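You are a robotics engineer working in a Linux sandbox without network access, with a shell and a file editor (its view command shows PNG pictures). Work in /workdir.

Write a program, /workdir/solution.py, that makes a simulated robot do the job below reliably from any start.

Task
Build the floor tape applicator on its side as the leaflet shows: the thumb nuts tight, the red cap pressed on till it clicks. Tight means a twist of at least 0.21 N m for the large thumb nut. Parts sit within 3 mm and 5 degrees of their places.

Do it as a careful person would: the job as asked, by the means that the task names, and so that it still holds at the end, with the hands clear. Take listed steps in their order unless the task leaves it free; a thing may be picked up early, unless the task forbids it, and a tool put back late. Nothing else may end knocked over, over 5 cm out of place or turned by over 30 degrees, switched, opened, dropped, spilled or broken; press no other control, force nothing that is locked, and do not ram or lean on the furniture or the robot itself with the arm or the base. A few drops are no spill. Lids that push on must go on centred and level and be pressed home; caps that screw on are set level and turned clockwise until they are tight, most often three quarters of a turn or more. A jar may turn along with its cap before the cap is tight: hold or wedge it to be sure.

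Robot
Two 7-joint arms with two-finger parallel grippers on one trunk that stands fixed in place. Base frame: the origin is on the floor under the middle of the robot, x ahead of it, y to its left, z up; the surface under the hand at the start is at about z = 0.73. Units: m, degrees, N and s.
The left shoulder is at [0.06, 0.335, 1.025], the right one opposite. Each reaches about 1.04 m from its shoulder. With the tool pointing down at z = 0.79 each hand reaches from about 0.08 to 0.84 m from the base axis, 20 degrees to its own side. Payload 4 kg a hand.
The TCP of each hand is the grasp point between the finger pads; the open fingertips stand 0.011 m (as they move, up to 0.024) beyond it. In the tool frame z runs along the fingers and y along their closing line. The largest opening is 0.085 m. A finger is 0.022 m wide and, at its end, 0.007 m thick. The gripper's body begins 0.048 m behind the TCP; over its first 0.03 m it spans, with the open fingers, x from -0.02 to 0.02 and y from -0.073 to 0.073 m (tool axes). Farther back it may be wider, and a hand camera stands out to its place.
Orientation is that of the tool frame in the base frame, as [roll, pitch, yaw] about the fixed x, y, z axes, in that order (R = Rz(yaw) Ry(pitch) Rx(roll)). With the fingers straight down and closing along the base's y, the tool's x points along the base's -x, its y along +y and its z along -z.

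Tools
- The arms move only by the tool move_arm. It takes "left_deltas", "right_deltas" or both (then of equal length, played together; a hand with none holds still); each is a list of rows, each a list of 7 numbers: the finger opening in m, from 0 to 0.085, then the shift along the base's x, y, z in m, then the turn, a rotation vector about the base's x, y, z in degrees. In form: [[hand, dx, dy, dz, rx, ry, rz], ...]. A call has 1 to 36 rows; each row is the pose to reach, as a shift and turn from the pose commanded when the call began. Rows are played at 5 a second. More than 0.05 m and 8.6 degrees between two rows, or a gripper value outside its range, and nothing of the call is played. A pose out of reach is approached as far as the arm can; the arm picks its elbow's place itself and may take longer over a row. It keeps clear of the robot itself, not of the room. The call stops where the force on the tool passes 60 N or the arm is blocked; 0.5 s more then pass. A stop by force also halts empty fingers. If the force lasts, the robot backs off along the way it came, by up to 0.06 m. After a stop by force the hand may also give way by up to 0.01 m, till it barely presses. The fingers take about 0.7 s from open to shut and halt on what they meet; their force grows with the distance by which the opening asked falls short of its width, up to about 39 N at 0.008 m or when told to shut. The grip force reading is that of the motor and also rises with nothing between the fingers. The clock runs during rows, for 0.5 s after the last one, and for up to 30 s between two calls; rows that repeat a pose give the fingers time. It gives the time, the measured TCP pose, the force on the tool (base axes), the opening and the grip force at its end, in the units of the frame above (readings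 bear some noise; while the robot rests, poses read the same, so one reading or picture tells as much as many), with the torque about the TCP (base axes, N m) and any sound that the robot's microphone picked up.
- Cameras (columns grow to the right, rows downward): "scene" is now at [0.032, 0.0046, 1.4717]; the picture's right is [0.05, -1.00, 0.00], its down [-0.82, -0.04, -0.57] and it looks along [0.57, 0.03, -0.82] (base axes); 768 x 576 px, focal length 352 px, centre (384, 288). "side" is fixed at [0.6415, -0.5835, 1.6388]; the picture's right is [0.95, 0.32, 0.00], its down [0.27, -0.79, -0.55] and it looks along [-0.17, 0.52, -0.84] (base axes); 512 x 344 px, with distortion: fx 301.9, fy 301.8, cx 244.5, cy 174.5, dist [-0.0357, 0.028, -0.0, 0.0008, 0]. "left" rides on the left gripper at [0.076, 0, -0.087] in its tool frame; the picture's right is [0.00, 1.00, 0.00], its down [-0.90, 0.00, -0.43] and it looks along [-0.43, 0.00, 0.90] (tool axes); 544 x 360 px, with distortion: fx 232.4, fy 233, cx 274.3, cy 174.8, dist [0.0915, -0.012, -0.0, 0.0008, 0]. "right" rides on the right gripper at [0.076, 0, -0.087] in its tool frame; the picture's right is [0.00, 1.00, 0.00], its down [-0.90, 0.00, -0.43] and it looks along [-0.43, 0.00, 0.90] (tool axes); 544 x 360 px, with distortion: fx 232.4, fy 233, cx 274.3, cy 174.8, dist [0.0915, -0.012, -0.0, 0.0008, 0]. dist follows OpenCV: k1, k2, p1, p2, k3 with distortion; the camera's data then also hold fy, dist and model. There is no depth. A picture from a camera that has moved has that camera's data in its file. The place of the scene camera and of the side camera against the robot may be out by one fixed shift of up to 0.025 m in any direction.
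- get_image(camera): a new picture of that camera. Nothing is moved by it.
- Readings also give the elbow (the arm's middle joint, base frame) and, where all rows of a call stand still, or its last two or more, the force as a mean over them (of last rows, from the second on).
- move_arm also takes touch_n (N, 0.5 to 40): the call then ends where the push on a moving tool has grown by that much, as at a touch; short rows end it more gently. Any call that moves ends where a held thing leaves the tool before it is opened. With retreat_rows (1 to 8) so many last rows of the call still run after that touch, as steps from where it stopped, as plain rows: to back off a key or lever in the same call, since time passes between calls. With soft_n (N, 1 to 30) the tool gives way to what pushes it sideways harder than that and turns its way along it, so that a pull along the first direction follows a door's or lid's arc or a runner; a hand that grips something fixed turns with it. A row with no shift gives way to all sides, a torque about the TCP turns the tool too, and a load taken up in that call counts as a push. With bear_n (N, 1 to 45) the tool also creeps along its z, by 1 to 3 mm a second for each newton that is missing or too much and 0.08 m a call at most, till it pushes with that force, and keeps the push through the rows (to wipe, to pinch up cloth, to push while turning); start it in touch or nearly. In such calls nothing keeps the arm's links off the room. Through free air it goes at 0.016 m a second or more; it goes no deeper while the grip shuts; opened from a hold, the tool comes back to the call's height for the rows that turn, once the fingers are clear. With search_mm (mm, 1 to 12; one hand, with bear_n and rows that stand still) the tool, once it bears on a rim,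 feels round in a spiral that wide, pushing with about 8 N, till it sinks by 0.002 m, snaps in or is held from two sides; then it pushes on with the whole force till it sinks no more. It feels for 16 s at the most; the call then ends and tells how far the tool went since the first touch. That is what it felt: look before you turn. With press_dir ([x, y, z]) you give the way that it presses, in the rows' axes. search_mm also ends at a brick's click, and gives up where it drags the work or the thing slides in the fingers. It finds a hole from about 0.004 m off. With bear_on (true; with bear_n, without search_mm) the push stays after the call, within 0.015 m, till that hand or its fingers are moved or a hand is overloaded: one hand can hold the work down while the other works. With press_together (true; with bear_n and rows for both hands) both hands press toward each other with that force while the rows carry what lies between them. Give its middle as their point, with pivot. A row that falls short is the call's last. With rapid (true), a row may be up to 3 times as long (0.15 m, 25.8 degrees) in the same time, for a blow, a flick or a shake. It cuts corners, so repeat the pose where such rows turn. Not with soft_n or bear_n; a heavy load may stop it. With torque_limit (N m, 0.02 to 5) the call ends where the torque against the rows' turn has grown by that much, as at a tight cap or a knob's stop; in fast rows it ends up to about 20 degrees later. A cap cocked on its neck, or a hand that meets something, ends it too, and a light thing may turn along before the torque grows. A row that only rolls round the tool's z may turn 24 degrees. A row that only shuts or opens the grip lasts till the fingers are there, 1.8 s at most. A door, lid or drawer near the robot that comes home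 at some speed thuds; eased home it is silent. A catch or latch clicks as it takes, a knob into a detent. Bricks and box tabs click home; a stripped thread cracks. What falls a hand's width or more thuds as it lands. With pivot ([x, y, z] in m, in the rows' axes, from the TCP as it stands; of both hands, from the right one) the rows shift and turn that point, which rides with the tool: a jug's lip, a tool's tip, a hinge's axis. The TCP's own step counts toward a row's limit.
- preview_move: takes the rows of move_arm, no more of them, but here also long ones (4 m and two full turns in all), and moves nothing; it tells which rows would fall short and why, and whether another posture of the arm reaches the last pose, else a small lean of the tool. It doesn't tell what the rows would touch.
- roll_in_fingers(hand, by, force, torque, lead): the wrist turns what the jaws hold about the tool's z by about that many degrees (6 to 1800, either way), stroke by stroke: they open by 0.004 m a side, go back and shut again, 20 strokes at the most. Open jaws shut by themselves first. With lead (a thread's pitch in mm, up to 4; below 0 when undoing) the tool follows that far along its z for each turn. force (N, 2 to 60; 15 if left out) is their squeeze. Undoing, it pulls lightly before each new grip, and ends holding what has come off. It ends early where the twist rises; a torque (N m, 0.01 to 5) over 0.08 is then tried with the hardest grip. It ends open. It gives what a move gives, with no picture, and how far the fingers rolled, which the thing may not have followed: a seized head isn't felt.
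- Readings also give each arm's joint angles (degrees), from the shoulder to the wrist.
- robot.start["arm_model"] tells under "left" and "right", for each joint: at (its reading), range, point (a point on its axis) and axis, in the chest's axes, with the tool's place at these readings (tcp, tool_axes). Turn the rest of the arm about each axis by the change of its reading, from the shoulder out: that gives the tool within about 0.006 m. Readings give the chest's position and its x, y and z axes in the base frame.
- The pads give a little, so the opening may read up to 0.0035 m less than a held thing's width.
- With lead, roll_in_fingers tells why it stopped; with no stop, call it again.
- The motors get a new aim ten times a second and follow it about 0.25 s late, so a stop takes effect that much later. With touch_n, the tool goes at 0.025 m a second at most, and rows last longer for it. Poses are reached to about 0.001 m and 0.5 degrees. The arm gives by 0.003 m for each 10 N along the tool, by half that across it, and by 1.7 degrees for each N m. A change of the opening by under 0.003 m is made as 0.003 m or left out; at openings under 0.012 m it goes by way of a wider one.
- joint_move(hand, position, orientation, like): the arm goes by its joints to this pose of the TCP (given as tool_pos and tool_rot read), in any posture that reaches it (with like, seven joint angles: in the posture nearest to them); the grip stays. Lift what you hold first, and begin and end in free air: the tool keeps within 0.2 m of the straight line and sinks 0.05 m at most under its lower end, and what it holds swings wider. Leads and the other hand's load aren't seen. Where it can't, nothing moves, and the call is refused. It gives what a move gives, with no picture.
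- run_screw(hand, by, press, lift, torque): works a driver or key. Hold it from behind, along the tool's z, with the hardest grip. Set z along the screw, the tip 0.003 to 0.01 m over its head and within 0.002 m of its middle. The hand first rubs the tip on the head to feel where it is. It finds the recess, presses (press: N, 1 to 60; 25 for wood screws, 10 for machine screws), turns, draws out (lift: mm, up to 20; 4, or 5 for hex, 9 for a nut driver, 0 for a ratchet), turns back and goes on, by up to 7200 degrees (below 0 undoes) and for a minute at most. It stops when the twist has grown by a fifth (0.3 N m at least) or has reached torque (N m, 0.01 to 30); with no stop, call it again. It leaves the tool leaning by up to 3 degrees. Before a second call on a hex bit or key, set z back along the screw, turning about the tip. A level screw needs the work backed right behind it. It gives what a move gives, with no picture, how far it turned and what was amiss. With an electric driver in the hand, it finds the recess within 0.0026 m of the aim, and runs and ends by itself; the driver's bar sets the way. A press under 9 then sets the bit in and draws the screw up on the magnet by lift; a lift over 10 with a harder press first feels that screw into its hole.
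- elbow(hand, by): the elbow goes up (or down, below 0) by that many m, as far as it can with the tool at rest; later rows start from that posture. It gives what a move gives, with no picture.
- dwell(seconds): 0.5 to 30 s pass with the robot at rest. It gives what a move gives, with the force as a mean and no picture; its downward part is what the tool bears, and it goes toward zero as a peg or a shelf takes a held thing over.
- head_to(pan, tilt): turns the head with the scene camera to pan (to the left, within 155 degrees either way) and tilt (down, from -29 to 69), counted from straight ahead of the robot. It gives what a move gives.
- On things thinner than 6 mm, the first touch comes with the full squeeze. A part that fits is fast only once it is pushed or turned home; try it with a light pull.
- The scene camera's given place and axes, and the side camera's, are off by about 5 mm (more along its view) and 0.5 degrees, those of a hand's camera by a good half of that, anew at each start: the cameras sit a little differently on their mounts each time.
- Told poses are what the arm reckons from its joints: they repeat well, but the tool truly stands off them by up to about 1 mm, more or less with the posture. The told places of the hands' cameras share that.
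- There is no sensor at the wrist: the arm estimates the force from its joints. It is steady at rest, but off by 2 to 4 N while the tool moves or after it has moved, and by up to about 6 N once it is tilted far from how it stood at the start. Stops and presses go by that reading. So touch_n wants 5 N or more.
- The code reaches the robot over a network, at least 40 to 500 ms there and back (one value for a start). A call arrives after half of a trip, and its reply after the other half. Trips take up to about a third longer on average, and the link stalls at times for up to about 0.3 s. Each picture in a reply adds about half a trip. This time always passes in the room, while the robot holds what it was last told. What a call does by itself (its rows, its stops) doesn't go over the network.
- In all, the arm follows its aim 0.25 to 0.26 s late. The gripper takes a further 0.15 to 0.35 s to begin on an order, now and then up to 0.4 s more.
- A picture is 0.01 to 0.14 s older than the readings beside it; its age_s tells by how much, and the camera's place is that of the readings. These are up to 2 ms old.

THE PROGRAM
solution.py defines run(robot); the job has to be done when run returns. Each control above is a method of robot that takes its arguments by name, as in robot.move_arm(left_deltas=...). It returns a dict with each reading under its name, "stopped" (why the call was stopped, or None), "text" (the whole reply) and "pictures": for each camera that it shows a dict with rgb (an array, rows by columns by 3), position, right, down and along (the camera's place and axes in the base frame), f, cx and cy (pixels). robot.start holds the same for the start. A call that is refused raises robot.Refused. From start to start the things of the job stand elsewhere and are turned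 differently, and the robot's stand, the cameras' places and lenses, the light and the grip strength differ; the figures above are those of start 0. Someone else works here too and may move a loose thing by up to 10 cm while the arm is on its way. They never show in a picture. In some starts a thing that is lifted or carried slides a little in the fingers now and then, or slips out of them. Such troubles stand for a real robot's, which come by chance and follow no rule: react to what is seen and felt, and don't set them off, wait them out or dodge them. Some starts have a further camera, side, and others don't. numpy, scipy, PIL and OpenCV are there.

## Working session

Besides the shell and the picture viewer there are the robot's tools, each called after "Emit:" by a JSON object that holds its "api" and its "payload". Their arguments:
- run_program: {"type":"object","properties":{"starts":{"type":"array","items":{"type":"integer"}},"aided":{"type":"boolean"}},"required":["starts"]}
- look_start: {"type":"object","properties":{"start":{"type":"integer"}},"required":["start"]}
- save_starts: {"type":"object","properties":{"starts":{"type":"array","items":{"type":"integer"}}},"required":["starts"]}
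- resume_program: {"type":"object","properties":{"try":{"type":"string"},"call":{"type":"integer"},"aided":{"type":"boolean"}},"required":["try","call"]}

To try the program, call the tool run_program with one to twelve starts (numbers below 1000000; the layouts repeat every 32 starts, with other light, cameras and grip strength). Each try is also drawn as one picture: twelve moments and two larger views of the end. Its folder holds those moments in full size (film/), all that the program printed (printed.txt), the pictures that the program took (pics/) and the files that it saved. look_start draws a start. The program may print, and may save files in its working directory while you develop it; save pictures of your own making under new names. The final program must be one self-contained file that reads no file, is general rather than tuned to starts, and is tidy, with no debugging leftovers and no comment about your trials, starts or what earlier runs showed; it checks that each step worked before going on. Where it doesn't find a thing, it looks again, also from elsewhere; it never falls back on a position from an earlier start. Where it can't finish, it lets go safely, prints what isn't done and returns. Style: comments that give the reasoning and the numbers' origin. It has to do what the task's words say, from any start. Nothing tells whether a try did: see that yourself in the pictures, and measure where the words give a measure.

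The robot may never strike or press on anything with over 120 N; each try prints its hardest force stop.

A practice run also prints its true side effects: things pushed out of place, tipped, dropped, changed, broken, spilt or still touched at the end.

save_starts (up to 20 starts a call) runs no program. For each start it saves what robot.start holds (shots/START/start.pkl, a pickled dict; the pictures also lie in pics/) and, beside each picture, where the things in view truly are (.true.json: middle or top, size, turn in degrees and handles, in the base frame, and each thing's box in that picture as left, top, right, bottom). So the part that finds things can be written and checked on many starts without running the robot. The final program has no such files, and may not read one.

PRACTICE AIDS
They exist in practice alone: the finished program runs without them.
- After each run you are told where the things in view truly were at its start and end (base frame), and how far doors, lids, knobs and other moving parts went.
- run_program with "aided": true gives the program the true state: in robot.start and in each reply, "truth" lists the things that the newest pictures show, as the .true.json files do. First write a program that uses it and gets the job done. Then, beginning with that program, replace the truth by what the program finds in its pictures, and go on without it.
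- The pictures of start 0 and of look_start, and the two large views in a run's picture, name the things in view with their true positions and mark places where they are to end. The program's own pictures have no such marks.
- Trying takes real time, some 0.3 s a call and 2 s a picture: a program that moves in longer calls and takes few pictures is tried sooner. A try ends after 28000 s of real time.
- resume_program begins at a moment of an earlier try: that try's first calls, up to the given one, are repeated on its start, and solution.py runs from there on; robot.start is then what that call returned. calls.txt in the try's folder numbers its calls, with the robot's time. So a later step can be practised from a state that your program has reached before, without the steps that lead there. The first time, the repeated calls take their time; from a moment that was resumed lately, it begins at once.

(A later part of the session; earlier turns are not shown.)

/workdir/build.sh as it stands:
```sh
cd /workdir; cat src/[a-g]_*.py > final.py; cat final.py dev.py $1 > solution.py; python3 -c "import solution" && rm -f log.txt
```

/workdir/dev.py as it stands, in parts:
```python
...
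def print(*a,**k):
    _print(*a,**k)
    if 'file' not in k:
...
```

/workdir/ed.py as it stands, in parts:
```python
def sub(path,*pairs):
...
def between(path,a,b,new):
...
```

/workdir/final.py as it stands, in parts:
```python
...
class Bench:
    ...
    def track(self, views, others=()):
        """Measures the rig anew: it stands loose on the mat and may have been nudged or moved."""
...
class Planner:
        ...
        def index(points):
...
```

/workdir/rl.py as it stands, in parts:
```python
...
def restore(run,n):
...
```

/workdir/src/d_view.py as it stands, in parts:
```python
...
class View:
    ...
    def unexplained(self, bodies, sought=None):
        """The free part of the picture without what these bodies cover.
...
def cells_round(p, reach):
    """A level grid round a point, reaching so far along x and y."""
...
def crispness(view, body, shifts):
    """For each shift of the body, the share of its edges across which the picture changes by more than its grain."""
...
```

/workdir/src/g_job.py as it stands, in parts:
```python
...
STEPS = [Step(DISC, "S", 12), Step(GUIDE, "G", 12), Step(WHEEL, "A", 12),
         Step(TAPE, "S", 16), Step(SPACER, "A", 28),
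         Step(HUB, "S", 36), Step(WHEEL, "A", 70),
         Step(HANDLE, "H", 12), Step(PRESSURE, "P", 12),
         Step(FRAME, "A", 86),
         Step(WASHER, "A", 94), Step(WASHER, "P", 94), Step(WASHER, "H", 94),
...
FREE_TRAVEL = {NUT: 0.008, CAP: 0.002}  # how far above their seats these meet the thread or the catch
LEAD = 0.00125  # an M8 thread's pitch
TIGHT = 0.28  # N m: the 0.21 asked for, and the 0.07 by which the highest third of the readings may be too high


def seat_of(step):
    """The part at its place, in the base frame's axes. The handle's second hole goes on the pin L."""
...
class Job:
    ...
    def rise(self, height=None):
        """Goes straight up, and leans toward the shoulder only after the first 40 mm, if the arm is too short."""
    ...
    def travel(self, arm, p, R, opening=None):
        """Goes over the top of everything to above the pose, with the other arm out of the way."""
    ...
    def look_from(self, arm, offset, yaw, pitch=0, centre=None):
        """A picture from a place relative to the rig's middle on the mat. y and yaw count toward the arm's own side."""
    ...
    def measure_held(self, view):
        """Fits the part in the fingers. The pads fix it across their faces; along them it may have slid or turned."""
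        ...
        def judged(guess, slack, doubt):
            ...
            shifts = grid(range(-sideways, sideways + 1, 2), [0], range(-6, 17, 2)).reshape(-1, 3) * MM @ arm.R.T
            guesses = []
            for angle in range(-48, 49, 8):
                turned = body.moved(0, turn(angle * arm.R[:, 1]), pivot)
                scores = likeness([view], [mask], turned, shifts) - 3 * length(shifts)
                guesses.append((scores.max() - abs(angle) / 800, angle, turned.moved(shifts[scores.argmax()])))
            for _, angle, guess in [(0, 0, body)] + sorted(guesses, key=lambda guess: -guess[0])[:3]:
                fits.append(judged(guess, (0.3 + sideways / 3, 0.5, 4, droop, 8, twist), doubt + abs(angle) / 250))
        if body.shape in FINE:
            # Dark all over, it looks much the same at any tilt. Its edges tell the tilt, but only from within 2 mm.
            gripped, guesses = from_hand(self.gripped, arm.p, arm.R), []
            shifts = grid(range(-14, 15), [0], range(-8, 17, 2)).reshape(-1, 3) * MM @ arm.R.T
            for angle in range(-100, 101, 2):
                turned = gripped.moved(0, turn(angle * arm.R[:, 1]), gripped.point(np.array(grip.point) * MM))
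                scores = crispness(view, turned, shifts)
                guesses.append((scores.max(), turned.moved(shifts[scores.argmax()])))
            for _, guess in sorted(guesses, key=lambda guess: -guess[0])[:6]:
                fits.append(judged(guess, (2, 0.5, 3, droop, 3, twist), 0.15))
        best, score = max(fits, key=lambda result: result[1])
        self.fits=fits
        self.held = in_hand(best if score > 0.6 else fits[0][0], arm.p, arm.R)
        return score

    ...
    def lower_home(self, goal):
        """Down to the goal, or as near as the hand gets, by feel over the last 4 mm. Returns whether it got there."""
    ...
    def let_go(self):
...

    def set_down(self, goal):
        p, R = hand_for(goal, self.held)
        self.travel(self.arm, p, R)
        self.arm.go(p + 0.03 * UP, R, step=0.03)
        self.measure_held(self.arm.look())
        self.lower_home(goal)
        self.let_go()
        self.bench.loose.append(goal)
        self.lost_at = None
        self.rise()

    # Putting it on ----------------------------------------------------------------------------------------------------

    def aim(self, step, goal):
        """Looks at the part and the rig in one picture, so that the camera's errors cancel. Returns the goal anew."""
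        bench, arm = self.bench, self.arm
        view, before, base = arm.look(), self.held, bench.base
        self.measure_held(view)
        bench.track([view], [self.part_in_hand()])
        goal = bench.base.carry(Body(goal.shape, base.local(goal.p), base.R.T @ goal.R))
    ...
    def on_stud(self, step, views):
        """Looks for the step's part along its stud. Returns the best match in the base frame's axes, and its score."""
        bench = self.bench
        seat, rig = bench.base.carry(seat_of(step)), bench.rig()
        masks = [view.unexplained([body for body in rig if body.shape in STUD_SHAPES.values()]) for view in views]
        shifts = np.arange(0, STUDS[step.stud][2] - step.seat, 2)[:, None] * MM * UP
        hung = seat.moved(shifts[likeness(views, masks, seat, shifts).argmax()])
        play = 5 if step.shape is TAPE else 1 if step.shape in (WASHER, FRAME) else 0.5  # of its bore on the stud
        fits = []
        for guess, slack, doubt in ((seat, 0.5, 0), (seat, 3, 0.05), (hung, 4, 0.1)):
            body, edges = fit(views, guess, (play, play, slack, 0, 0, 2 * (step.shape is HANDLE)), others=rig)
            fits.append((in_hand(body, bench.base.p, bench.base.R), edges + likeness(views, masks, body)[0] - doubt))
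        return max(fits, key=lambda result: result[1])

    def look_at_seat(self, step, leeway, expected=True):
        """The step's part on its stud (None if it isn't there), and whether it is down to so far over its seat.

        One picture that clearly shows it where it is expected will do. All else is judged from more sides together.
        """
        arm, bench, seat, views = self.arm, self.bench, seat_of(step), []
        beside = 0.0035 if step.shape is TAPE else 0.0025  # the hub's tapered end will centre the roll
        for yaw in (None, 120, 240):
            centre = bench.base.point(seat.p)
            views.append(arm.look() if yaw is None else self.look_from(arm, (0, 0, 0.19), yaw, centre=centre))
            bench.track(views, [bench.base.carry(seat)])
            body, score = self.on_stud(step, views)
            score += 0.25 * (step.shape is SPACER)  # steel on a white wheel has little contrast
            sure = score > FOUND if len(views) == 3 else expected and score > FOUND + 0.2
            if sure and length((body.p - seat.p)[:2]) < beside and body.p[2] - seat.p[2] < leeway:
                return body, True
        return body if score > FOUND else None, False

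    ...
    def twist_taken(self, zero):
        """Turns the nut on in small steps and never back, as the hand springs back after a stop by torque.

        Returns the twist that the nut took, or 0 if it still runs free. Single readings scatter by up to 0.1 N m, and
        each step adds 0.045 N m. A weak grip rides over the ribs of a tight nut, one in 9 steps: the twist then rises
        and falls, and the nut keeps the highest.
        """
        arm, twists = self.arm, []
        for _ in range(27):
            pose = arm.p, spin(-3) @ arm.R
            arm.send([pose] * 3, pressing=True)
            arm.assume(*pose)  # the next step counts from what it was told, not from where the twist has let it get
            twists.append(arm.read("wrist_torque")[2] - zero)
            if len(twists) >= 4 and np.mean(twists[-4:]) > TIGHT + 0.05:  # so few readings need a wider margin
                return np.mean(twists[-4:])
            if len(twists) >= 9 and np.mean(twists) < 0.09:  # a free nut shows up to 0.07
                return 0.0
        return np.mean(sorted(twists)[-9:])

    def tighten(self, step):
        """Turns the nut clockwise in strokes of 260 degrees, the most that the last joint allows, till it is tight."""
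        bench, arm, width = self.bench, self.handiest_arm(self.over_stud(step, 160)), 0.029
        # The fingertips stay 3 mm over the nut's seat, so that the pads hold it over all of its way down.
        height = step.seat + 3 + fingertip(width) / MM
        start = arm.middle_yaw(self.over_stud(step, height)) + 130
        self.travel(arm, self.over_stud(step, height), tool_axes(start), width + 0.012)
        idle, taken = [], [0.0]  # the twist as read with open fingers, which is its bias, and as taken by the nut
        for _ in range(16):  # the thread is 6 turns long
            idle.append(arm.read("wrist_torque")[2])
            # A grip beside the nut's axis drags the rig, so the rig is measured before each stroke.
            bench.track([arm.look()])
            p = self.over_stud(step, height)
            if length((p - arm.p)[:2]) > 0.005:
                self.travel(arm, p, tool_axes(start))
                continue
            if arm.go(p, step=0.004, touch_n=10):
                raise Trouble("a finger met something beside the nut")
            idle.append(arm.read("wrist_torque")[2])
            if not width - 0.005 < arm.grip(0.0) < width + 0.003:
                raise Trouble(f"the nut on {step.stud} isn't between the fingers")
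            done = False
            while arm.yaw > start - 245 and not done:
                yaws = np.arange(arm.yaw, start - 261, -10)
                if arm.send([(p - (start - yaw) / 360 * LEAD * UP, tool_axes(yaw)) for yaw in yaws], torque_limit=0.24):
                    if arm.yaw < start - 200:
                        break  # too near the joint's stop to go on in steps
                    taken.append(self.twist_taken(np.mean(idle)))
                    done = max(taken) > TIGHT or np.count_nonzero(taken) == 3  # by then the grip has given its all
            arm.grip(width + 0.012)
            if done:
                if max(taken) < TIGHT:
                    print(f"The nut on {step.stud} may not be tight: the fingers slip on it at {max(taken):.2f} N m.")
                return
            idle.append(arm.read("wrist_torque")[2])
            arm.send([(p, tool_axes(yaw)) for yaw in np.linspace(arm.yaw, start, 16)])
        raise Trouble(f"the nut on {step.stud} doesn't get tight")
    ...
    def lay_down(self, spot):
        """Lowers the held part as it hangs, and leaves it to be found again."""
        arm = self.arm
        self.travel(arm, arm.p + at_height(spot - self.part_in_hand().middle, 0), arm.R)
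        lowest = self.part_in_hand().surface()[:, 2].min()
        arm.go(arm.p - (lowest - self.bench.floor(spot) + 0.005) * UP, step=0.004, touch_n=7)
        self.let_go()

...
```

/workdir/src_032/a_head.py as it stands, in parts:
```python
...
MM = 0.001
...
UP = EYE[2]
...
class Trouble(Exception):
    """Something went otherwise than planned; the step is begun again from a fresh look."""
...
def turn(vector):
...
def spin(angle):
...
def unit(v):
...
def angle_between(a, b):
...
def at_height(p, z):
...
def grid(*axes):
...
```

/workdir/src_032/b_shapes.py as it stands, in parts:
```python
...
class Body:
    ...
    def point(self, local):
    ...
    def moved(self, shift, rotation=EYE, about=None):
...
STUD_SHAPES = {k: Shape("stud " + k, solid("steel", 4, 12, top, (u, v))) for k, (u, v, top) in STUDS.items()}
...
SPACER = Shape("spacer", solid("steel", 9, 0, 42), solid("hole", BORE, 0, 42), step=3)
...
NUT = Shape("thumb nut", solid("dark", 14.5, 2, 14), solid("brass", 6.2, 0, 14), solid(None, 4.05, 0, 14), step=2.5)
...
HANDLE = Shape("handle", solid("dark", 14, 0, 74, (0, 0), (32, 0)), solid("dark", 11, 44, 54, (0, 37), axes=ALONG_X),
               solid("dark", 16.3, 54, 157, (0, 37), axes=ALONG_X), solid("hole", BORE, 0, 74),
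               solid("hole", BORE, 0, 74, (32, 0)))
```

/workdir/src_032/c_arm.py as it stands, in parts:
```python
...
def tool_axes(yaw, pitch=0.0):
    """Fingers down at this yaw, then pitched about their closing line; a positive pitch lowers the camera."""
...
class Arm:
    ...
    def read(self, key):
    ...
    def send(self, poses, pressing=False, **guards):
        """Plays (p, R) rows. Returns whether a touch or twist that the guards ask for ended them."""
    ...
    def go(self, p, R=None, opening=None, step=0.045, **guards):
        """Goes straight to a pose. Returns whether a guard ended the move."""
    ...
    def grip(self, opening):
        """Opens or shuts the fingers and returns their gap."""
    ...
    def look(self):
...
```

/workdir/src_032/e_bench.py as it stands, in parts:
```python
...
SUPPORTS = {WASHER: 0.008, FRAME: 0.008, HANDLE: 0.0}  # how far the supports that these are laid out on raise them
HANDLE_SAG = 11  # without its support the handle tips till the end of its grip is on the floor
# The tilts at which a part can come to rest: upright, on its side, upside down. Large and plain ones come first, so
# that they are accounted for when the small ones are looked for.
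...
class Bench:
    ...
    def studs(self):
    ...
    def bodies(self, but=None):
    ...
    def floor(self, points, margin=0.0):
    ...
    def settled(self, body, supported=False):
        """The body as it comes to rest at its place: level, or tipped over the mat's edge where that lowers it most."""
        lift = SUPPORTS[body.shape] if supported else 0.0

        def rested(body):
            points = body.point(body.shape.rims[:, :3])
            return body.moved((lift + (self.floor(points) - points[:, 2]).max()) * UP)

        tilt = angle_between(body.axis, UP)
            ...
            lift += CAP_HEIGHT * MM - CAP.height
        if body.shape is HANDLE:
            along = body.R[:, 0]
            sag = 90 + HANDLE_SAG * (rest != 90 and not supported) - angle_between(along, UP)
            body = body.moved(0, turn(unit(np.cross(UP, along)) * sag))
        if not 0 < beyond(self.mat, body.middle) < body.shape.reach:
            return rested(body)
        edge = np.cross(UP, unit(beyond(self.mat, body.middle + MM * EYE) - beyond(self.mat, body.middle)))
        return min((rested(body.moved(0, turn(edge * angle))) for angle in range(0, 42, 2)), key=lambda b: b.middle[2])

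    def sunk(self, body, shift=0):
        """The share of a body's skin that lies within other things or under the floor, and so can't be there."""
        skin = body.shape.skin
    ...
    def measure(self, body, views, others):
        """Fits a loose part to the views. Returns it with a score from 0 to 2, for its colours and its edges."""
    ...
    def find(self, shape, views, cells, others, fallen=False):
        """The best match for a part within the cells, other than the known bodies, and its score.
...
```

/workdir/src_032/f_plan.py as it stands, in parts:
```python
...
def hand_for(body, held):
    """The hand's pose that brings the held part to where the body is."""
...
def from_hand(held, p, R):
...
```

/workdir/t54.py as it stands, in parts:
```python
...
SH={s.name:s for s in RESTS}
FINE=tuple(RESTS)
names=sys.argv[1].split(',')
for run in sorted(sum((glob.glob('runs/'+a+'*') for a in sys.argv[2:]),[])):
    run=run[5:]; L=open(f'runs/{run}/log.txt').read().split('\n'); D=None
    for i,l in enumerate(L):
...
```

```bash
cd /workdir && sed -i 's/^FINE=tuple(RESTS)/import lib; lib.FINE=tuple(RESTS)/' t54.py; OMP_NUM_THREADS=1 timeout 550 python3 t54.py handle 027 031 032
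```

```text
031_start16 211 handle q1.47 new q1.47 d2.1 a0.3 [26.7  0.1 73.1] [26.2 -0.1 75.1] [-0.  0. -1.] | fine 1.47 [ 1.2 -0.1  2.2] 0.2 1.1s
031_start16 213 handle q1.46 new q1.59 d1.7 a0.5 [26.  -0.3 73.5] [25.6 -0.4 75.2] [-0.  0. -1.] | fine 1.47 [ 0.5 -0.4  2.4] 0.2 1.1s
031_start17 256 handle q1.56 new q1.56 d0.0 a0.0 [24.1 -0.5 73.1] [24.1 -0.5 73.1] [ 0.   -0.01 -1.  ] | fine 1.43 [-1.5 -0.7  0.7] 0.4 1.0s
031_start17 258 handle q1.45 new q1.45 d0.0 a0.0 [23.1 -0.  73.2] [23.1 -0.  73.2] [ 0.01 -0.01 -1.  ] | fine 1.26 [-2.  -0.1  0.4] 0.7 1.1s
031_start18 210 handle q1.43 new q1.43 d1.1 a0.5 [23.1 -0.9 73.1] [23.1 -0.9 71.9] [ 0.02  0.01 -1.  ] | fine 1.43 [-1.9 -0.9 -1. ] 1.3 1.1s
031_start18 212 handle q1.33 new q1.42 d1.2 a0.4 [22.9 -0.5 73.1] [23.  -0.5 71.9] [ 0.03  0.01 -1.  ] | fine 1.30 [-1.7 -0.4 -1.4] 1.4 1.1s
031_start19 224 handle q1.42 new q1.45 d1.5 a0.3 [24.9 -1.  72.8] [25.3 -0.9 71.3] [ 0.01  0.01 -1.  ] | fine 1.45 [ 0.3 -0.9 -1.6] 0.7 1.1s
031_start19 226 handle q1.48 new q1.65 d1.3 a0.2 [25.7 -1.3 72.5] [26.  -1.1 71.3] [ 0.01  0.   -1.  ] | fine 1.51 [ 1.1 -1.  -1.7] 0.6 1.2s
031_start20 213 handle q1.49 new q1.48 d0.0 a0.0 [25.2 -0.  74.3] [25.3 -0.  74.3] [-0.01  0.   -1.  ] | fine 1.48 [ 0.3 -0.   1.4] 0.3 1.1s
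031_start20 215 handle q1.49 new q1.49 d0.0 a0.0 [24.9 -0.8 74.3] [24.9 -0.8 74.3] [-0.    0.01 -1.  ] | fine 1.35 [ 0.1 -0.7  1.3] 0.5 1.2s
032_start34 225 handle q1.47 new q1.51 d1.3 a0.3 [25.9 -0.9 72.9] [26.2 -0.8 71.7] [ 0.01  0.   -1.  ] | fine 1.51 [ 1.2 -0.8 -1.2] 0.8 1.1s
032_start34 227 handle q1.47 new q1.66 d0.3 a0.0 [26.  -0.6 71.7] [26.2 -0.5 71.5] [ 0.01  0.   -1.  ] | fine 1.56 [ 1.3 -0.5 -1.6] 0.8 1.1s
032_start46 255 handle q1.18 new q1.37 d8.3 a3.1 [25.2 -0.5 70.8] [32.  -0.7 65.9] [-0.06 -0.01 -1.  ] | fine 1.37 [ 7.  -0.7 -7. ] 3.4 1.1s
032_start46 257 handle q1.22 new q1.62 d6.3 a2.1 [27.2 -1.1 69.9] [32.  -0.3 65.9] [-0.06 -0.01 -1.  ] | fine 1.46 [ 6.9 -0.3 -7. ] 3.5 1.1s
032_start46 267 handle q1.11 new q1.40 d2.4 a5.4 [42.8 -0.6 54.7] [43.6 -0.4 52.5] [-0.39 -0.   -0.92] | fine 1.40 [ 18.6  -0.4 -20.4] 23.1 1.4s
032_start46 270 handle q1.44 new q1.69 d2.4 a5.6 [43.4 -0.6 54.9] [44.8 -0.6 53. ] [-0.39 -0.   -0.92] | fine 1.64 [ 19.3  -0.6 -19.2] 23.2 1.1s
032_start46 272 handle q1.44 new q1.70 d2.0 a5.1 [42.5 -1.  54.4] [43.2 -1.  52.5] [-0.39 -0.   -0.92] | fine 1.60 [ 18.6  -1.  -21.2] 23.1 1.1s
032_start46 290 handle q0.76 new q0.99 d44.7 a41.9 [42.7 -0.4 54.4] [46.6 -1.3  9.9] [-0.87  0.   -0.5 ] | fine 0.95 [-5.5 -0.5  7. ] 16.8 1.1s
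032_start46 301 handle q0.68 new q1.48 d66.8 a60.3 [25.2 -0.4 72.9] [46.5 -1.1  9.6] [-0.87 -0.   -0.49] | fine 1.34 [ 24.   -0.1 -75. ] 79.4 1.1s
032_start46 304 handle q0.73 new q1.40 d73.8 a81.5 [23.2 -0.8 73.5] [46.3 -1.2  3.4] [-0.98 -0.   -0.17] | fine 1.23 [ 24.1   0.1 -82.1] 81.4 1.2s
032_start46 306 handle q0.69 new q1.62 d73.2 a80.7 [23.7 -1.5 73.3] [46.7 -1.   3.7] [-0.98 -0.   -0.17] | fine 1.16 [-19.5   0.4   1.2] 19.8 1.2s
032_start46 315 handle q0.89 new q1.36 d98.5 a100.1 [ 3.3 -2.  90.1] [46.  -0.8  1.3] [-0.99 -0.01 -0.15] | fine 0.88 [2.9 0.6 2.4] 9.9 1.2s
032_start46 318 handle q0.94 new q1.41 d91.4 a89.5 [ 5.1 -1.7 90.1] [51.4 -0.9 11.2] [-0.95  0.01 -0.32] | fine 1.41 [ 26.4  -0.9 -61.7] 71.2 1.2s
032_start46 320 handle q0.80 new q1.43 d82.1 a87.6 [13.5 -1.6 84. ] [51.3 -1.3 11.1] [-0.95  0.01 -0.32] | fine 1.00 [-6.7 -0.9  6.1] 16.5 1.3s
032_start46 322 handle q0.98 new q1.45 d81.9 a87.5 [13.6 -1.4 83.9] [51.2 -0.8 11.2] [-0.95  0.01 -0.32] | fine 1.24 [ 32.7  -1.  -60.9] 73.6 1.1s
032_start48 211 handle q1.47 new q1.49 d0.0 a0.0 [25.6  0.3 73.2] [25.5  0.3 73.1] [ 0.  0. -1.] | fine 1.38 [-0.2  0.1  1.5] 0.2 1.1s
032_start48 213 handle q1.60 new q1.62 d0.0 a0.0 [25.6  0.5 73.4] [25.6  0.5 73.4] [ 0.01  0.01 -1.  ] | fine 1.46 [0.3 0.5 1. ] 0.4 1.1s
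032_start52 228 handle q1.50 new q1.49 d0.0 a0.0 [25.1  0.7 73.1] [25.1  0.7 73.1] [-0. -0. -1.] | fine 1.42 [-0.4  0.5  0.8] 0.1 1.0s
032_start52 230 handle q1.57 new q1.57 d0.0 a0.0 [24.   1.  73.1] [24.   1.  73.1] [-0. -0. -1.] | fine 1.40 [-1.1  1.   0.4] 0.2 1.0s
```

```bash
cd /workdir && (OMP_NUM_THREADS=1 timeout 550 python3 t54.py disc,roll,wheel,spacer,hub,frame,washer,nut,cap 031 > /tmp/a.txt 2>&1 &  OMP_NUM_THREADS=1 timeout 550 python3 t54.py disc,roll,wheel,spacer,hub,frame,washer,nut,cap 032 > /tmp/b.txt 2>&1; wait); cat /tmp/a.txt /tmp/b.txt | cut -c1-200
```

```text
031_start16 101 wheel q1.29 new q1.37 d2.0 a1.3 [-1.3  0.3 22.4] [-2.7  0.3 23.9] [ 0.01  0.01 -1.  ] | fine 1.37 [-1.9 -0.6  1.8] 1.0 0.9s
031_start16 103 wheel q1.45 new q1.56 d1.6 a1.1 [-1.3  0.3 22.7] [-2.4  0.3 23.8] [ 0.01  0.01 -1.  ] | fine 1.41 [-1.7 -0.6  1.9] 1.2 0.9s
031_start16 187 wheel q1.38 new q1.50 d1.8 a1.2 [-0.3  1.  22.7] [-1.5  1.  24. ] [ 0.02  0.   -1.  ] | fine 1.50 [-1.5  1.   2.5] 1.3 0.9s
031_start16 189 wheel q1.32 new q1.45 d1.5 a1.0 [-0.3  1.1 23. ] [-1.3  1.1 24.1] [ 0.02  0.   -1.  ] | fine 1.31 [-1.2  1.   2.5] 0.8 1.2s
031_start16 276 washer q1.43 new q1.42 d0.2 a4.2 [ 0.2  0.2 21.3] [ 0.1  0.3 21.2] [-0.08  0.   -1.  ] | fine -0.15 [-0.4 -0.1 15.6] 56.6 0.5s
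031_start16 278 washer q1.24 new q1.26 d0.3 a3.9 [ 0.2  0.2 21.4] [ 0.4  0.3 21.2] [-0.08  0.   -1.  ] | fine -0.15 [-9.   0.  12.5] 15.2 0.4s
031_start16 341 red cap q1.13 new q1.20 d1.1 a2.3 [-2.6 -0.2 27.8] [-2.  -0.1 28.7] [ 0.25  0.   -0.97] | fine -0.15 [-6.4  0.1  9.7] 68.3 0.5s
031_start16 343 red cap q1.36 new q1.33 d0.6 a3.5 [-3.4 -0.3 28.6] [-2.8 -0.2 28.7] [ 0.25  0.   -0.97] | fine -0.15 [-5.8  0.1  8.2] 68.1 0.5s
031_start16 358 red cap q1.60 new q1.49 d0.7 a3.2 [-3.1 -0.4 28.6] [-2.5 -0.1 28.7] [ 0.25  0.   -0.97] | fine -0.15 [-4.9  0.   9. ] 72.8 0.5s
Traceback (most recent call last):
  File "/workdir/t54.py", line 12, in <module>
    m=re.search(r'held \[(.*?)\] ax\[(.*?)\]',l); hp=np.array(m[1].split(),float)*MM; ax=unit(np.array(m[2].split(','),float)); first=True
                                                              ~^^^
TypeError: 'NoneType' object is not subscriptable
032_start34 116 wheel q0.95 new q1.04 d2.4 a1.7 [-0.7  0.2 21.8] [-2.3  0.2 23.6] [ 0.02 -0.   -1.  ] | fine 1.04 [-2.3  0.2  2.1] 1.3 0.9s
032_start34 118 wheel q1.25 new q1.50 d2.0 a1.4 [-0.4 -0.1 22.1] [-1.8 -0.2 23.6] [ 0.02 -0.   -1.  ] | fine 1.36 [-1.7 -0.2  2. ] 1.0 0.8s
032_start34 495 thumb nut q1.23 new q1.25 d1.9 a1.3 [ 0.8  0.  25.5] [ 2.2 -0.  24.1] [-0.12 -0.   -0.99] | fine 1.25 [ 2.2 -0.  -1.7] 7.0 0.8s
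032_start34 497 thumb nut q1.36 new q1.37 d1.9 a1.2 [ 0.8  0.4 25.5] [ 2.1  0.3 24.1] [-0.12 -0.   -0.99] | fine 1.24 [-0.2  0.3  0.6] 4.4 0.8s
032_start38 65 spool disc q1.43 new q1.46 d1.4 a0.5 [ 0.1 -0.8 30.8] [-0.3 -0.7 32.1] [-0.01  0.01 -1.  ] | fine 1.46 [-0.3 -0.7  1.8] 0.4 0.7s
032_start43 83 guide roller q1.27 new q1.24 d2.3 a0.5 [ 0.1 -0.1 75.5] [ 0.7  0.1 73.3] [ 0.01  0.   -1.  ] | fine 1.24 [0.4 0.  0.8] 0.9 0.6s
032_start43 85 guide roller q1.33 new q1.29 d2.2 a0.8 [-0.3  0.1 75.5] [ 0.4  0.3 73.4] [ 0.01  0.01 -1.  ] | fine 1.16 [-0.1  0.2  2.2] 0.5 0.6s
032_start43 148 spacer q1.23 new q1.23 d26.2 a27.7 [-6.8 -0.8 45.6] [-32.9  -0.7  47.9] [ 0.66  0.   -0.75] | fine 1.23 [-26.5  -0.7   3.1] 29.5 0.5s
032_start46 104 wheel q1.30 new q1.34 d1.1 a0.9 [-1.4 -0.6 23.4] [-2.2 -0.6 24.3] [ 0.03  0.01 -1.  ] | fine 1.34 [-2.2 -0.6  2.8] 1.5 0.8s
032_start48 144 spacer q1.37 new q1.37 d2.8 a1.0 [-1.   0.5 46.9] [-2.4  0.6 49.3] [ 0.01 -0.01 -1.  ] | fine 1.37 [-2.4  0.6  3.9] 0.8 0.5s
032_start48 146 spacer q1.61 new q1.54 d2.7 a1.2 [-2.   0.3 46.9] [-3.3  0.3 49.3] [ 0.01 -0.01 -1.  ] | fine 1.44 [-3.   0.1  3.1] 0.9 0.5s
032_start48 187 wheel q1.04 new q1.21 d3.9 a2.3 [ 0.8  0.6 21.8] [-1.9  0.6 24.7] [ 0.03  0.   -1.  ] | fine 1.21 [-1.9  0.6  3.2] 1.5 0.7s
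032_start48 189 wheel q1.14 new q1.38 d3.5 a2.0 [ 0.6  0.9 22. ] [-1.7  1.  24.6] [ 0.02  0.   -1.  ] | fine 1.22 [-1.6  0.9  2.9] 1.0 0.8s
032_start48 392 thumb nut q1.33 new q1.37 d1.0 a4.0 [ 1.  -1.1 26. ] [ 0.7 -0.7 26.9] [-0.08 -0.   -1.  ] | fine 1.37 [ 0.7 -0.7  1.1] 4.6 0.7s
032_start48 519 thumb nut q1.24 new q1.25 d0.7 a5.9 [ 0.2 -0.4 25.9] [ 0.8 -0.5 26.4] [-0.11 -0.   -0.99] | fine 1.25 [ 0.8 -0.5  0.6] 6.2 0.7s
032_start52 155 spacer q1.05 new q1.05 d6.3 a1.3 [-6.7  0.2 44.7] [-9.9  0.2 50.1] [ 0.19 -0.   -0.98] | fine 1.05 [-3.5  0.2  5.3] 0.9 0.5s
032_start52 182 spool hub q1.55 new q1.61 d1.2 a0.6 [ 1.6  0.8 60.6] [ 0.9  0.7 61.6] [ 0.01  0.   -1.  ] | fine 1.61 [0.9 0.7 1.3] 0.4 0.9s
032_start52 184 spool hub q1.75 new q1.80 d0.9 a0.5 [ 1.  -0.  60.8] [ 0.5 -0.3 61.4] [ 0.01  0.01 -1.  ] | fine 1.65 [ 0.7 -0.2  0.9] 0.4 0.8s
032_start52 270 side frame q1.69 new q1.74 d1.4 a0.9 [-62.1  -0.3  20.4] [-61.3   0.6  21.1] [-0.    0.01 -1.  ] | fine 1.74 [0.7 0.6 1.2] 0.3 1.5s
032_start52 272 side frame q1.76 new q1.86 d1.0 a0.6 [-62.   -0.1  20.4] [-61.5   0.4  21.1] [-0.    0.01 -1.  ] | fine 1.72 [0.4 0.3 1.2] 0.2 1.5s
032_start52 317 washer q1.64 new q1.68 d6.8 a4.0 [ 0.8  0.4 21.4] [-3.1  0.3 26.9] [ 0.07 -0.   -1.  ] | fine 1.68 [-3.1  0.3  5.6] 3.8 0.4s
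032_start52 322 washer q1.74 new q1.71 d6.6 a4.3 [ 0.5  0.5 21.4] [-3.1  0.3 26.8] [ 0.07 -0.   -1.  ] | fine -0.15 [ 3.  0. 16.] 56.9 0.4s
032_start52 409 thumb nut q0.97 new q1.00 d2.9 a1.9 [ 2.6  0.6 27.7] [ 0.8  0.6 29.9] [-0.25 -0.   -0.97] | fine 1.00 [-1.2  0.6  2.6] 2.4 0.7s
032_start52 411 thumb nut q0.93 new q0.89 d2.9 a1.6 [ 2.5  0.7 27.6] [ 0.7  0.7 29.8] [-0.25  0.   -0.97] | fine 0.74 [-0.6  0.4  1.8] 4.0 0.7s
```

```bash
cd /workdir && cat > x.py <<'E'
from ed import *
between('g_job.py','''        if body.shape in FINE:''','''        best, score = max(fits''','''        if body.shape is HANDLE:
            # Dark all over, it has much the same colours at any tilt. Its edges tell the tilt, but only from close by.
            gripped, guesses = from_hand(self.gripped, arm.p, arm.R), []
            shifts = grid(range(-14, 15), [0], range(-8, 17)).reshape(-1, 3) * MM @ arm.R.T
            for angle in range(-100, 101, 2):
                turned = gripped.moved(0, turn(angle * arm.R[:, 1]), gripped.point(np.array(grip.point) * MM))
                scores = crispness(view, turned, shifts)
                guesses.append((scores.max(), turned.moved(shifts[scores.argmax()])))
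            for _, guess in sorted(guesses, key=lambda guess: -guess[0])[:8]:
                fits.append(judged(guess, (2, 0.5, 3, droop, 3, twist), 0.15))
''')
between('g_job.py','''    def set_down(self, goal):''','''    # Putting it on''','''    def set_down(self, goal):
        self.travel(self.arm, *hand_for(goal, self.held))
        home = self.feel_down(hand_for(goal, self.held)[0] + 0.03 * UP, hand_for(goal, self.held)[1])
        if home:
            self.measure_held(self.arm.look())
            self.lower_home(goal)
        self.let_go()
        self.rise()
        if not home:
            raise Trouble(f"the {goal.shape.name} came to rest sooner than expected")
        self.bench.loose.append(goal)
        self.lost_at = None

''')
between('g_job.py','''    def set_down(self, goal):''','''    # Putting it on''','''    def feel_down(self, p, R):
        """Lowers the hand to a pose, unless two touches in a row show that its load rests on something."""
        arm, height = self.arm, np.inf
        while arm.p[2] < height - 0.005:
            height = arm.p[2]
            if not arm.go(p, R, step=0.005, touch_n=8):
                return True
        return False

    def set_down(self, goal):
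        p, R = hand_for(goal, self.held)
        self.travel(self.arm, p, R)
        if not self.feel_down(p + 0.03 * UP, R):
            self.let_go()
            raise Trouble(f"the {goal.shape.name} came to rest sooner than expected")
        self.measure_held(self.arm.look())
        self.lower_home(goal)
        self.let_go()
        self.bench.loose.append(goal)
        self.lost_at = None
        self.rise()

''')
sub('g_job.py','''        arm.go(arm.p - (lowest - self.bench.floor(spot) + 0.005) * UP, step=0.004, touch_n=7)
''','''        self.feel_down(arm.p - (lowest - self.bench.floor(spot) + 0.005) * UP, arm.R)
''',
'''        masks = [view.unexplained([body for body in rig if body.shape in STUD_SHAPES.values()]) for view in views]
''','''        # The spacer's steel can't be told from the white wheel under it, so it counts only where it shows beside that.
        masks = [view.unexplained(rig, seat) if step.shape is SPACER else view.unexplained(bench.studs())
                 for view in views]
''',
'''            views.append(arm.look() if yaw is None else self.look_from(arm, (0, 0, 0.19), yaw, centre=centre))
''','''            aside = 0.05 * (step.shape is SPACER) * spin(yaw or 0)[:, 0]  # sets its top off against the tyre and the mat
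            views.append(arm.look() if yaw is None else self.look_from(arm, 0.19 * UP - aside, yaw, centre=centre))
''',
'''            score += 0.25 * (step.shape is SPACER)  # steel on a white wheel has little contrast
''','',
'''LEAD = 0.00125  # an M8 thread's pitch
TIGHT = 0.28  # N m: the 0.21 asked for, and the 0.07 by which the highest third of the readings may be too high
''','''LEAD = 0.00125  # an M8 thread's pitch
TIGHT = 0.28  # N m: the 0.21 asked for, and the 0.07 by which the highest third of the readings may be too high
SURELY_TIGHT = 0.33  # more than the readings' wander makes of a nut that runs free
''',
'''> TIGHT + 0.05:  # so few readings need a wider margin
''','''> SURELY_TIGHT:
''',
'''        for _ in range(16):  # the thread is 6 turns long
''','''        to_go = FREE_TRAVEL[NUT] / LEAD * 360
        for _ in range(16):
''',
'''                    taken.append(self.twist_taken(np.mean(idle)))
''','''                    twist = self.twist_taken(np.mean(idle))
                    if twist > SURELY_TIGHT or start - arm.yaw > to_go:  # less counts only at the thread's end
                        taken.append(twist)
''',
'''            idle.append(arm.read("wrist_torque")[2])
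            arm.send([(p, tool_axes(yaw)) for''','''            to_go -= start - arm.yaw
            idle.append(arm.read("wrist_torque")[2])
            arm.send([(p, tool_axes(yaw)) for''')
sub('e_bench.py','''HANDLE_SAG = 11  # without its support the handle tips till the end of its grip is on the floor
''','',
'''            along = body.R[:, 0]
            sag = 90 + HANDLE_SAG * (rest != 90 and not supported) - angle_between(along, UP)
            body = body.moved(0, turn(unit(np.cross(UP, along)) * sag))
''','''            # Without its support it tips till the end of its grip is on the floor: by 11 degrees on level ground.
            across, slope = unit(np.cross(UP, body.R[:, 0])), angle_between(body.R[:, 0], UP) - 90
            sags = [0] if supported else range(-6, 18)
            body = min((rested(body.moved(0, turn(across * (sag - slope)))) for sag in sags), key=lambda b: b.middle[2])
''')
E
python3 x.py; cat > t55.py <<'E'
from rl import *
b,V,D=restore('032_start46',7); h=[x for x in b.loose if x.shape is HANDLE][0]; b.loose.remove(h)
def d(x): return x[0] and f'{(x[0].middle*1e3).round(1)} {x[0].axis.round(3)} {x[1]:.2f}'
print(d((h,0)))
h1=b.measure(h,[V(214)],b.bodies()); print(d(h1))
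print(d(b.measure(h1[0],[V(217)],b.bodies())), d(b.measure(h1[0],[V(214),V(217)],b.bodies())))
for ns,(a,c) in (((221,224,228),(230,232)),((237,240,242),(244,246))):
    vs=[V(n) for n in D if ns[0]-1<=n<=ns[-1]]
    f=b.find(HANDLE,vs,cells_round(at_height(h.middle,0.74),0.24),b.bodies(),True); print(len(vs),d(f))
    g=b.measure(f[0],[V(a)],b.bodies()); print(d(g), d(b.measure(g[0],[V(c)],b.bodies())), d(b.measure(g[0],[V(a),V(c)],b.bodies())))
p,R,_=D[246]['hand']
E
OMP_NUM_THREADS=1 python3 t55.py; OMP_NUM_THREADS=1 timeout 550 python3 t54.py handle 032_start46 | cut -c1-150
```

```text
[568.2 410.8 766.9] [0. 0. 1.] 0.00
[552.2 408.9 764.6] [-0.01 -0.09  1.  ] 1.22
[550.1 396.3 766.9] [ 0. -0.  1.] 1.51 [550.8 398.6 758.4] [-0.03 -0.1   0.99] 1.48
3 [550.1 400.2 764.6] [-0.01 -0.09  1.  ] 1.15
[551.3 397.7 756.9] [-0.03 -0.09  1.  ] 1.55 [550.4 400.5 764.6] [-0.01 -0.09  1.  ] 1.47 [551.1 399.1 759.4] [-0.03 -0.1   0.99] 1.41
3 [551.3 399.7 764.6] [-0.01 -0.09  1.  ] 1.36
[551.2 398.1 757.9] [-0.03 -0.09  0.99] 1.53 [550.3 400.3 764.6] [-0.01 -0.09  1.  ] 1.48 [551.  398.9 760. ] [-0.04 -0.1   0.99] 1.43
032_start46 255 handle q1.18 new q1.42 d9.0 a3.4 [25.2 -0.5 70.8] [32.5 -0.5 65.5] [-0.06 -0.01 -1.  ] | fine 1.36 [ 6.9 -0.7 -6.9] 3.3 1.4s
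032_start46 257 handle q1.22 new q1.60 d6.6 a2.1 [27.2 -1.1 69.9] [32.2 -0.2 65.7] [-0.06 -0.01 -1.  ] | fine 1.46 [ 7.  -0.3 -7. ] 3.5 1.5s
032_start46 267 handle q1.11 new q1.39 d2.3 a5.4 [42.8 -0.6 54.7] [43.6 -0.4 52.5] [-0.39 -0.   -0.92] | fine 1.19 [ 21.9  -0.8 -33.6] 42.4 1.5s
032_start46 270 handle q1.44 new q1.71 d2.3 a5.6 [43.4 -0.6 54.9] [44.7 -0.6 53. ] [-0.39 -0.   -0.92] | fine 1.22 [ 19.3  -0.7 -16.6] 25.9 1.5s
032_start46 272 handle q1.44 new q1.66 d1.9 a5.0 [42.5 -1.  54.4] [43.1 -1.  52.6] [-0.39 -0.   -0.92] | fine 1.55 [ 17.7  -1.1 -20.4] 22.5 1.5s
032_start46 290 handle q0.76 new q0.95 d34.5 a34.9 [42.7 -0.4 54.4] [19.5 -0.5 79.9] [ 0.29 -0.01 -0.96] | fine 0.95 [-5.5 -0.5  7. ] 16.8 1.5s
032_start46 301 handle q0.68 new q1.32 d79.2 a79.4 [25.2 -0.4 72.9] [49.2 -0.1 -2.6] [-0.98  0.   -0.18] | fine 1.32 [ 24.2  -0.1 -75.5] 79.5 1.5s
032_start46 304 handle q0.73 new q1.45 d80.2 a80.9 [23.2 -0.8 73.5] [48.5 -0.2 -2.6] [-0.98  0.01 -0.18] | fine 1.22 [ 24.1   0.1 -82.2] 81.4 1.5s
032_start46 306 handle q0.69 new q1.61 d79.5 a80.1 [23.7 -1.5 73.3] [48.9 -0.1 -2.2] [-0.98  0.01 -0.19] | fine 1.42 [ 23.7  -0.1 -74.5] 79.4 1.4s
032_start46 315 handle q0.89 new q1.39 d102.3 a97.7 [ 3.3 -2.  90.1] [48.3  0.  -1.8] [-0.98  0.01 -0.19] | fine 0.89 [3.3 0.2 2.3] 9.6 1.4s
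032_start46 318 handle q0.94 new q1.45 d93.9 a90.5 [ 5.1 -1.7 90.1] [49.2 -0.9  7.2] [-0.95  0.02 -0.3 ] | fine 1.40 [ 26.4  -0.9 -61.7] 71.3 1.4s
032_start46 320 handle q0.80 new q1.34 d82.3 a87.7 [13.5 -1.6 84. ] [49.2 -1.3  9.8] [-0.95  0.02 -0.32] | fine 0.96 [-10.7  -0.6   6.3] 19.4 1.4s
032_start46 322 handle q0.98 new q1.67 d81.8 a87.7 [13.6 -1.4 83.9] [48.3 -0.8  9.8] [-0.95  0.01 -0.32] | fine 1.28 [ 29.3  -0.8 -57.5] 64.4 1.4s
```

```bash
cd /workdir; for r in 025 026 027 031 032; do for d in runs/${r}_*; do echo $d $(stat -c %y $d/printed.txt | cut -c12-16) $(tail -1 $d/calls.txt | cut -c1-40); done; done; cat mkres.py; python3 mkres.py 032_start46 7; ./build.sh res.py; df -h . | tail -1
```

```text
runs/025_start0 14:05 906 1854.7 s elbow
runs/025_start13 12:20 189 383.9 s move_arm
runs/025_start14 12:35 391 768.8 s move_arm
runs/025_start4 13:23 674 1409.8 s elbow
runs/025_start6 12:32 890 1713.3 s move_arm
runs/025_start8 12:18 286 500.3 s move_arm
runs/025_start9 14:41 3167 5269.6 s move_arm
runs/026_start1 15:23
runs/026_start10 15:23
runs/026_start11 16:00 590 1116.4 s move_arm
runs/026_start12 15:23
runs/026_start14 15:23
runs/026_start15 15:22
runs/026_start2 15:23
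runs/026_start3 15:23
runs/026_start5 15:23
runs/026_start6 15:23
runs/026_start7 15:22
runs/026_start9 15:22 49 71.2 s get_image
runs/027_start10 17:58 840 1879.0 s elbow
runs/027_start12 17:33 983 2033.4 s move_arm
runs/027_start15 17:57 981 2285.9 s move_arm
runs/027_start5 17:46 819 1444.7 s elbow
runs/027_start7 16:58 527 1257.1 s move_arm
runs/027_start9 17:39 718 1250.7 s elbow
runs/031_start16 00:44 704 1505.7 s elbow
runs/031_start17 02:44 1422 2328.8 s move_arm
runs/031_start18 00:53 715 1313.6 s elbow
runs/031_start19 00:50 704 1274.7 s elbow
runs/031_start20 01:05 880 1843.9 s elbow
runs/032_start34 04:35 687 1366.9 s elbow
runs/032_start38 03:16 418 785.3 s move_arm
runs/032_start43 03:15 407 779.1 s move_arm
runs/032_start46 03:23 359 631.6 s move_arm
runs/032_start48 04:51 730 1527.0 s elbow
runs/032_start52 05:17 984 1588.0 s elbow
# usage: mkres.py RUN STEP [STOP_AFTER]  -> res.py ; prints the call to resume from
import sys,pickle,base64,zlib
run,n=sys.argv[1],int(sys.argv[2])
S=pickle.load(open(f'runs/{run}/state.pkl','rb'))
call,st=[(c,s) for c,s in S.items() if s['n']==n][0]
bare=[s['geo'][2] for s in S.values() if s['geo'][2] is not None][0]
st['geo']=(*st['geo'][:2],bare); call-=1
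import os
if os.environ.get('MID'):   # MID="call x,y of the picked part's old place  x,y where it was lost"
    c,old,at=os.environ['MID'].split(); call=int(c); import numpy as np
    st['loose'].pop(int(np.argmin([np.linalg.norm(t[1][:2]*1e3-eval(old)) for t in st['loose']]))); st['lost']=np.array([*eval(at),800])/1e3
b=base64.b64encode(zlib.compress(pickle.dumps(st))).decode()
open('res.py','w').write(f'''
import base64,zlib
_ST=pickle.loads(zlib.decompress(base64.b64decode("{b}"))); _N[0]={call}
{"STOP_AFTER="+sys.argv[3] if len(sys.argv)>3 else ""}
_SH={{s.name:s for s in (BASE,*RESTS)}}
def _un(t): return Body(_SH[t[0]],t[1],t[2])
def _restore(self):
    st=_ST; b=self.bench=Bench(_un(st['base'])); self.planner=Planner(b); b.mat_z=st['mat_z']
    b.mounted=[_un(t) for t in st['mounted']]; b.loose=[_un(t) for t in st['loose']]; b.mat,b.table,b.bare=st['geo']
    b.leaflet=[Body(Shape("leaflet", solid('white', 1, 0, LEAFLET_HEIGHT, (0, -h*1e3), (0, h*1e3)), step=10),p,R) for h,p,R in st['leaf']]
    for a,c in zip(self.arms,st['cams']): a.camera.mount,a.camera.mat,a.p,a.R,a.yaw,a.opening,a.parked=c
    self.arm=self.arms[st['arm']!='left']
    if 'lost' in st:
        for a in self.arms:
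            a.assume(*a.measured()); a.yaw=a.unwound(a.p,a.R); g=float(a.read('finger_gap')); a.opening=0.0 if g<0.003 else min(g,FULL_OPEN); a.parked=length(a.p-a.rest_pose()[0])<0.02
        self.arm=min(self.arms,key=lambda a:a.parked); self.lost_at=st['lost']
Arm.unfold=lambda s:None; Job.find_rig=_restore; Job.survey=lambda s:None
_d2=Job.do
Job.do=lambda s,n,step:_d2(s,n,step) if n>=_ST['n'] else None
''')
print('resume from call',call)
resume from call 210
/dev/vda        252G  4.0G   78G   5% /tail: cannot open 'runs/026_start1/calls.txt' for reading: No such file or directory
tail: cannot open 'runs/026_start10/calls.txt' for reading: No such file or directory
tail: cannot open 'runs/026_start12/calls.txt' for reading: No such file or directory
tail: cannot open 'runs/026_start14/calls.txt' for reading: No such file or directory
tail: cannot open 'runs/026_start15/calls.txt' for reading: No such file or directory
tail: cannot open 'runs/026_start2/calls.txt' for reading: No such file or directory
tail: cannot open 'runs/026_start3/calls.txt' for reading: No such file or directory
tail: cannot open 'runs/026_start5/calls.txt' for reading: No such file or directory
tail: cannot open 'runs/026_start6/calls.txt' for reading: No such file or directory
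tail: cannot open 'runs/026_start7/calls.txt' for reading: No such file or directory
```

```bash
cd /workdir; grep -n "feel_down\|SURELY_TIGHT\|crispness\|self.fits" src/*.py; python3 mkres.py 032_start46 7 7; ./build.sh res.py; python3 -c "import ast;ast.parse(open('solution.py').read())"; awk 'length>120' final.py; ls runs | tail -3
```

```text
src/d_view.py:291:def crispness(view, body, shifts):
src/g_job.py:20:SURELY_TIGHT = 0.33  # more than the readings' wander makes of a nut that runs free
src/g_job.py:328:                scores = crispness(view, turned, shifts)
src/g_job.py:333:        self.fits=fits
src/g_job.py:355:    def feel_down(self, p, R):
src/g_job.py:367:        if not self.feel_down(p + 0.03 * UP, R):
src/g_job.py:524:            if len(twists) >= 4 and np.mean(twists[-4:]) > SURELY_TIGHT:
src/g_job.py:559:                    if twist > SURELY_TIGHT or start - arm.yaw > to_go:  # less counts only at the thread's end
src/g_job.py:623:        self.feel_down(arm.p - (lowest - self.bench.floor(spot) + 0.005) * UP, arm.R)
resume from call 210
            aside = 0.05 * (step.shape is SPACER) * spin(yaw or 0)[:, 0]  # sets its top off against the tyre and the mat
032_start46
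032_start48
032_start52
```

```bash
cd /workdir && cat > x.py <<'E'
from ed import *
sub('g_job.py','''        self.fits=fits
''','','''# sets its top off against the tyre and the mat''','''# to see its top against the tyre or the mat''')
E
python3 x.py; ./build.sh res.py; awk 'length>120' final.py; cat > t56.py <<'E'
from rl import *
for run,sets in (('032_start38',[(188,),(191,),(188,191),(191,194),(371,373),(145,)]),('032_start43',[(163,),(169,),(163,169),(166,169),(134,)])):
    b,V,D=restore(run,4); J=Job.__new__(Job); J.bench=b
    import re
    L=open(f'runs/{run}/log.txt').read(); L=L[L.index('=== 4'):]; first=int(re.search(r'\[(\d+)\] look \w+\n.*track.*\n.*on_stud',L)[1])
    print(run,'first',round(J.on_stud(STEPS[4],[V(first)])[1],2))
    for s in sets:
        r=J.on_stud(STEPS[4],[V(n) for n in ((first,) if s[0]>first else ())+s]); print(s,round(r[1],2),((r[0].p-seat_of(STEPS[4]).p)*1e3).round(1))
E
OMP_NUM_THREADS=1 python3 t56.py; OMP_NUM_THREADS=1 timeout 500 python3 t17.py 9 14 | tail -40
```

```text
032_start38 first 1.06
(188,) 1.16 [-0.6  0.3  0. ]
(191,) 1.42 [-0.9  0.4  0. ]
(188, 191) 1.33 [-0.8  0.2  0. ]
(191, 194) 1.51 [-0.8  0.3 -0.2]
(371, 373) 0.54 [-0.4  0.8  2.1]
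(145,) 0.35 [-0.1 -0.1  1. ]
032_start43 first 0.62
(163,) 1.29 [-0.7  0.  -0.3]
(169,) 0.98 [-0.7  0.2 -1.2]
(163, 169) 1.13 [-0.8  0.1 -0.3]
(166, 169) 1.29 [-1.   0.2 -0.1]
(134,) -0.01 [-0.1  0.2 -0.2]

9 frame 1.78/3s  roll 1.62/2s l hub 1.65/6s oller 1.46/3s andle 1.25/8s  disc 1.70/6s wheel 1.74/2s wheel 1.62/2s oller 1.41/2s
  red cap         1.63 [ 680. -419.  739.] tilt 180 [] 2.8s
 asher 1.37/1s asher 1.33/1s asher 1.32/1s b nut 1.56/2s b nut 1.48/2s b nut 1.29/2s pacer 1.40/2s
14 frame 1.83/3s oller 1.54/2s
  handle          1.30 [553. 400. 765.] tilt 5 (array([-0.1, -0.4,  0.5]), 5) 4.0s
  disc 1.86/2s wheel 1.56/1s wheel 1.52/1s asher 1.78/1s asher 1.73/0s asher 1.62/0s b nut 1.48/2s pacer 1.43/1s
```

Emit:
{"api": "resume_program", "payload": {"try": "032_start46", "call": 210}}

```text
start 46: the program ran to its end; ended at 353 s after 0 calls; force stops 0; side effects: none; picture: runs/033_start46/film.png
truly, at the start (base frame, m): applicator wheel middle [0.674, 0.127, 0.748], turned -92.0 degrees; applicator wheel middle [0.711, 0.286, 0.745], turned -170.0 degrees; axle spacer middle [0.669, 0.04, 0.761], turned 170.0 degrees; pressure roller middle [0.484, -0.19, 0.777], turned -99.0 degrees; guide roller middle [0.381, -0.145, 0.777], turned 2.0 degrees; spool disc middle [0.578, -0.28, 0.75], turned -90.0 degrees; blue court tape roll middle [0.382, -0.413, 0.765], turned -22.0 degrees; spool hub middle [0.564, -0.393, 0.765], turned 85.0 degrees; applicator handle middle [0.553, 0.4, 0.764], turned -96.0 degrees; side frame middle [0.446, 0.295, 0.752], turned -90.0 degrees; steel washer middle [0.668, -0.045, 0.749], turned -90.0 degrees; steel washer middle [0.668, -0.1, 0.749], turned -90.0 degrees; steel washer middle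 [0.668, -0.155, 0.749], turned -90.0 degrees; large thumb nut middle [0.614, -0.162, 0.747], turned -168.0 degrees; large thumb nut middle [0.668, -0.288, 0.747], turned -90.0 degrees; large thumb nut middle [0.667, -0.375, 0.747], turned -177.0 degrees
truly, at the end (base frame, m): applicator wheel middle [0.438, 0.05, 0.76], turned -78.0 degrees; applicator wheel middle [0.437, 0.05, 0.818], turned 126.0 degrees; axle spacer middle [0.438, 0.05, 0.789], turned -176.0 degrees; pressure roller middle [0.484, -0.19, 0.777], turned -99.0 degrees; guide roller middle [0.436, -0.054, 0.789], turned -13.0 degrees; spool disc middle [0.532, -0.045, 0.762], turned -60.0 degrees; blue court tape roll middle [0.533, -0.044, 0.781], turned 8.0 degrees; spool hub middle [0.533, -0.044, 0.801], turned 115.0 degrees; applicator handle middle [0.552, 0.401, 0.764], turned -96.0 degrees; side frame middle [0.446, 0.295, 0.752], turned -90.0 degrees; steel washer middle [0.668, -0.045, 0.749], turned -90.0 degrees; steel washer middle [0.668, -0.1, 0.749], turned -90.0 degrees; steel washer middle [0.668, -0.155, 0.749], turned -90.0 degrees; large thumb nut middle [0.614, -0.162, 0.747], turned -168.0 degrees; large thumb nut middle [0.668, -0.288, 0.747], turned -90.0 degrees; large thumb nut middle [0.667, -0.375, 0.747], turned -177.0 degrees
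Stopped: 'NoneType' object has no attribute 'loose'. Not done: spool disc on S, guide roller on G, wheel on A, tape roll on S, spacer on A, spool hub on S, wheel on A, handle on H, pressure roller on P, side frame on A, washer on A, washer on P, washer on H, red cap on S, thumb nut on A, thumb nut on P, thumb nut on H
```

```bash
cd /workdir && sed -i 's/^Arm.unfold=lambda s:None; Job.find_rig=_restore; Job.survey=lambda s:None/Job.prepare=_restore/' mkres.py && python3 mkres.py 032_start46 7 7 && ./build.sh res.py
```

```text
resume from call 210
```

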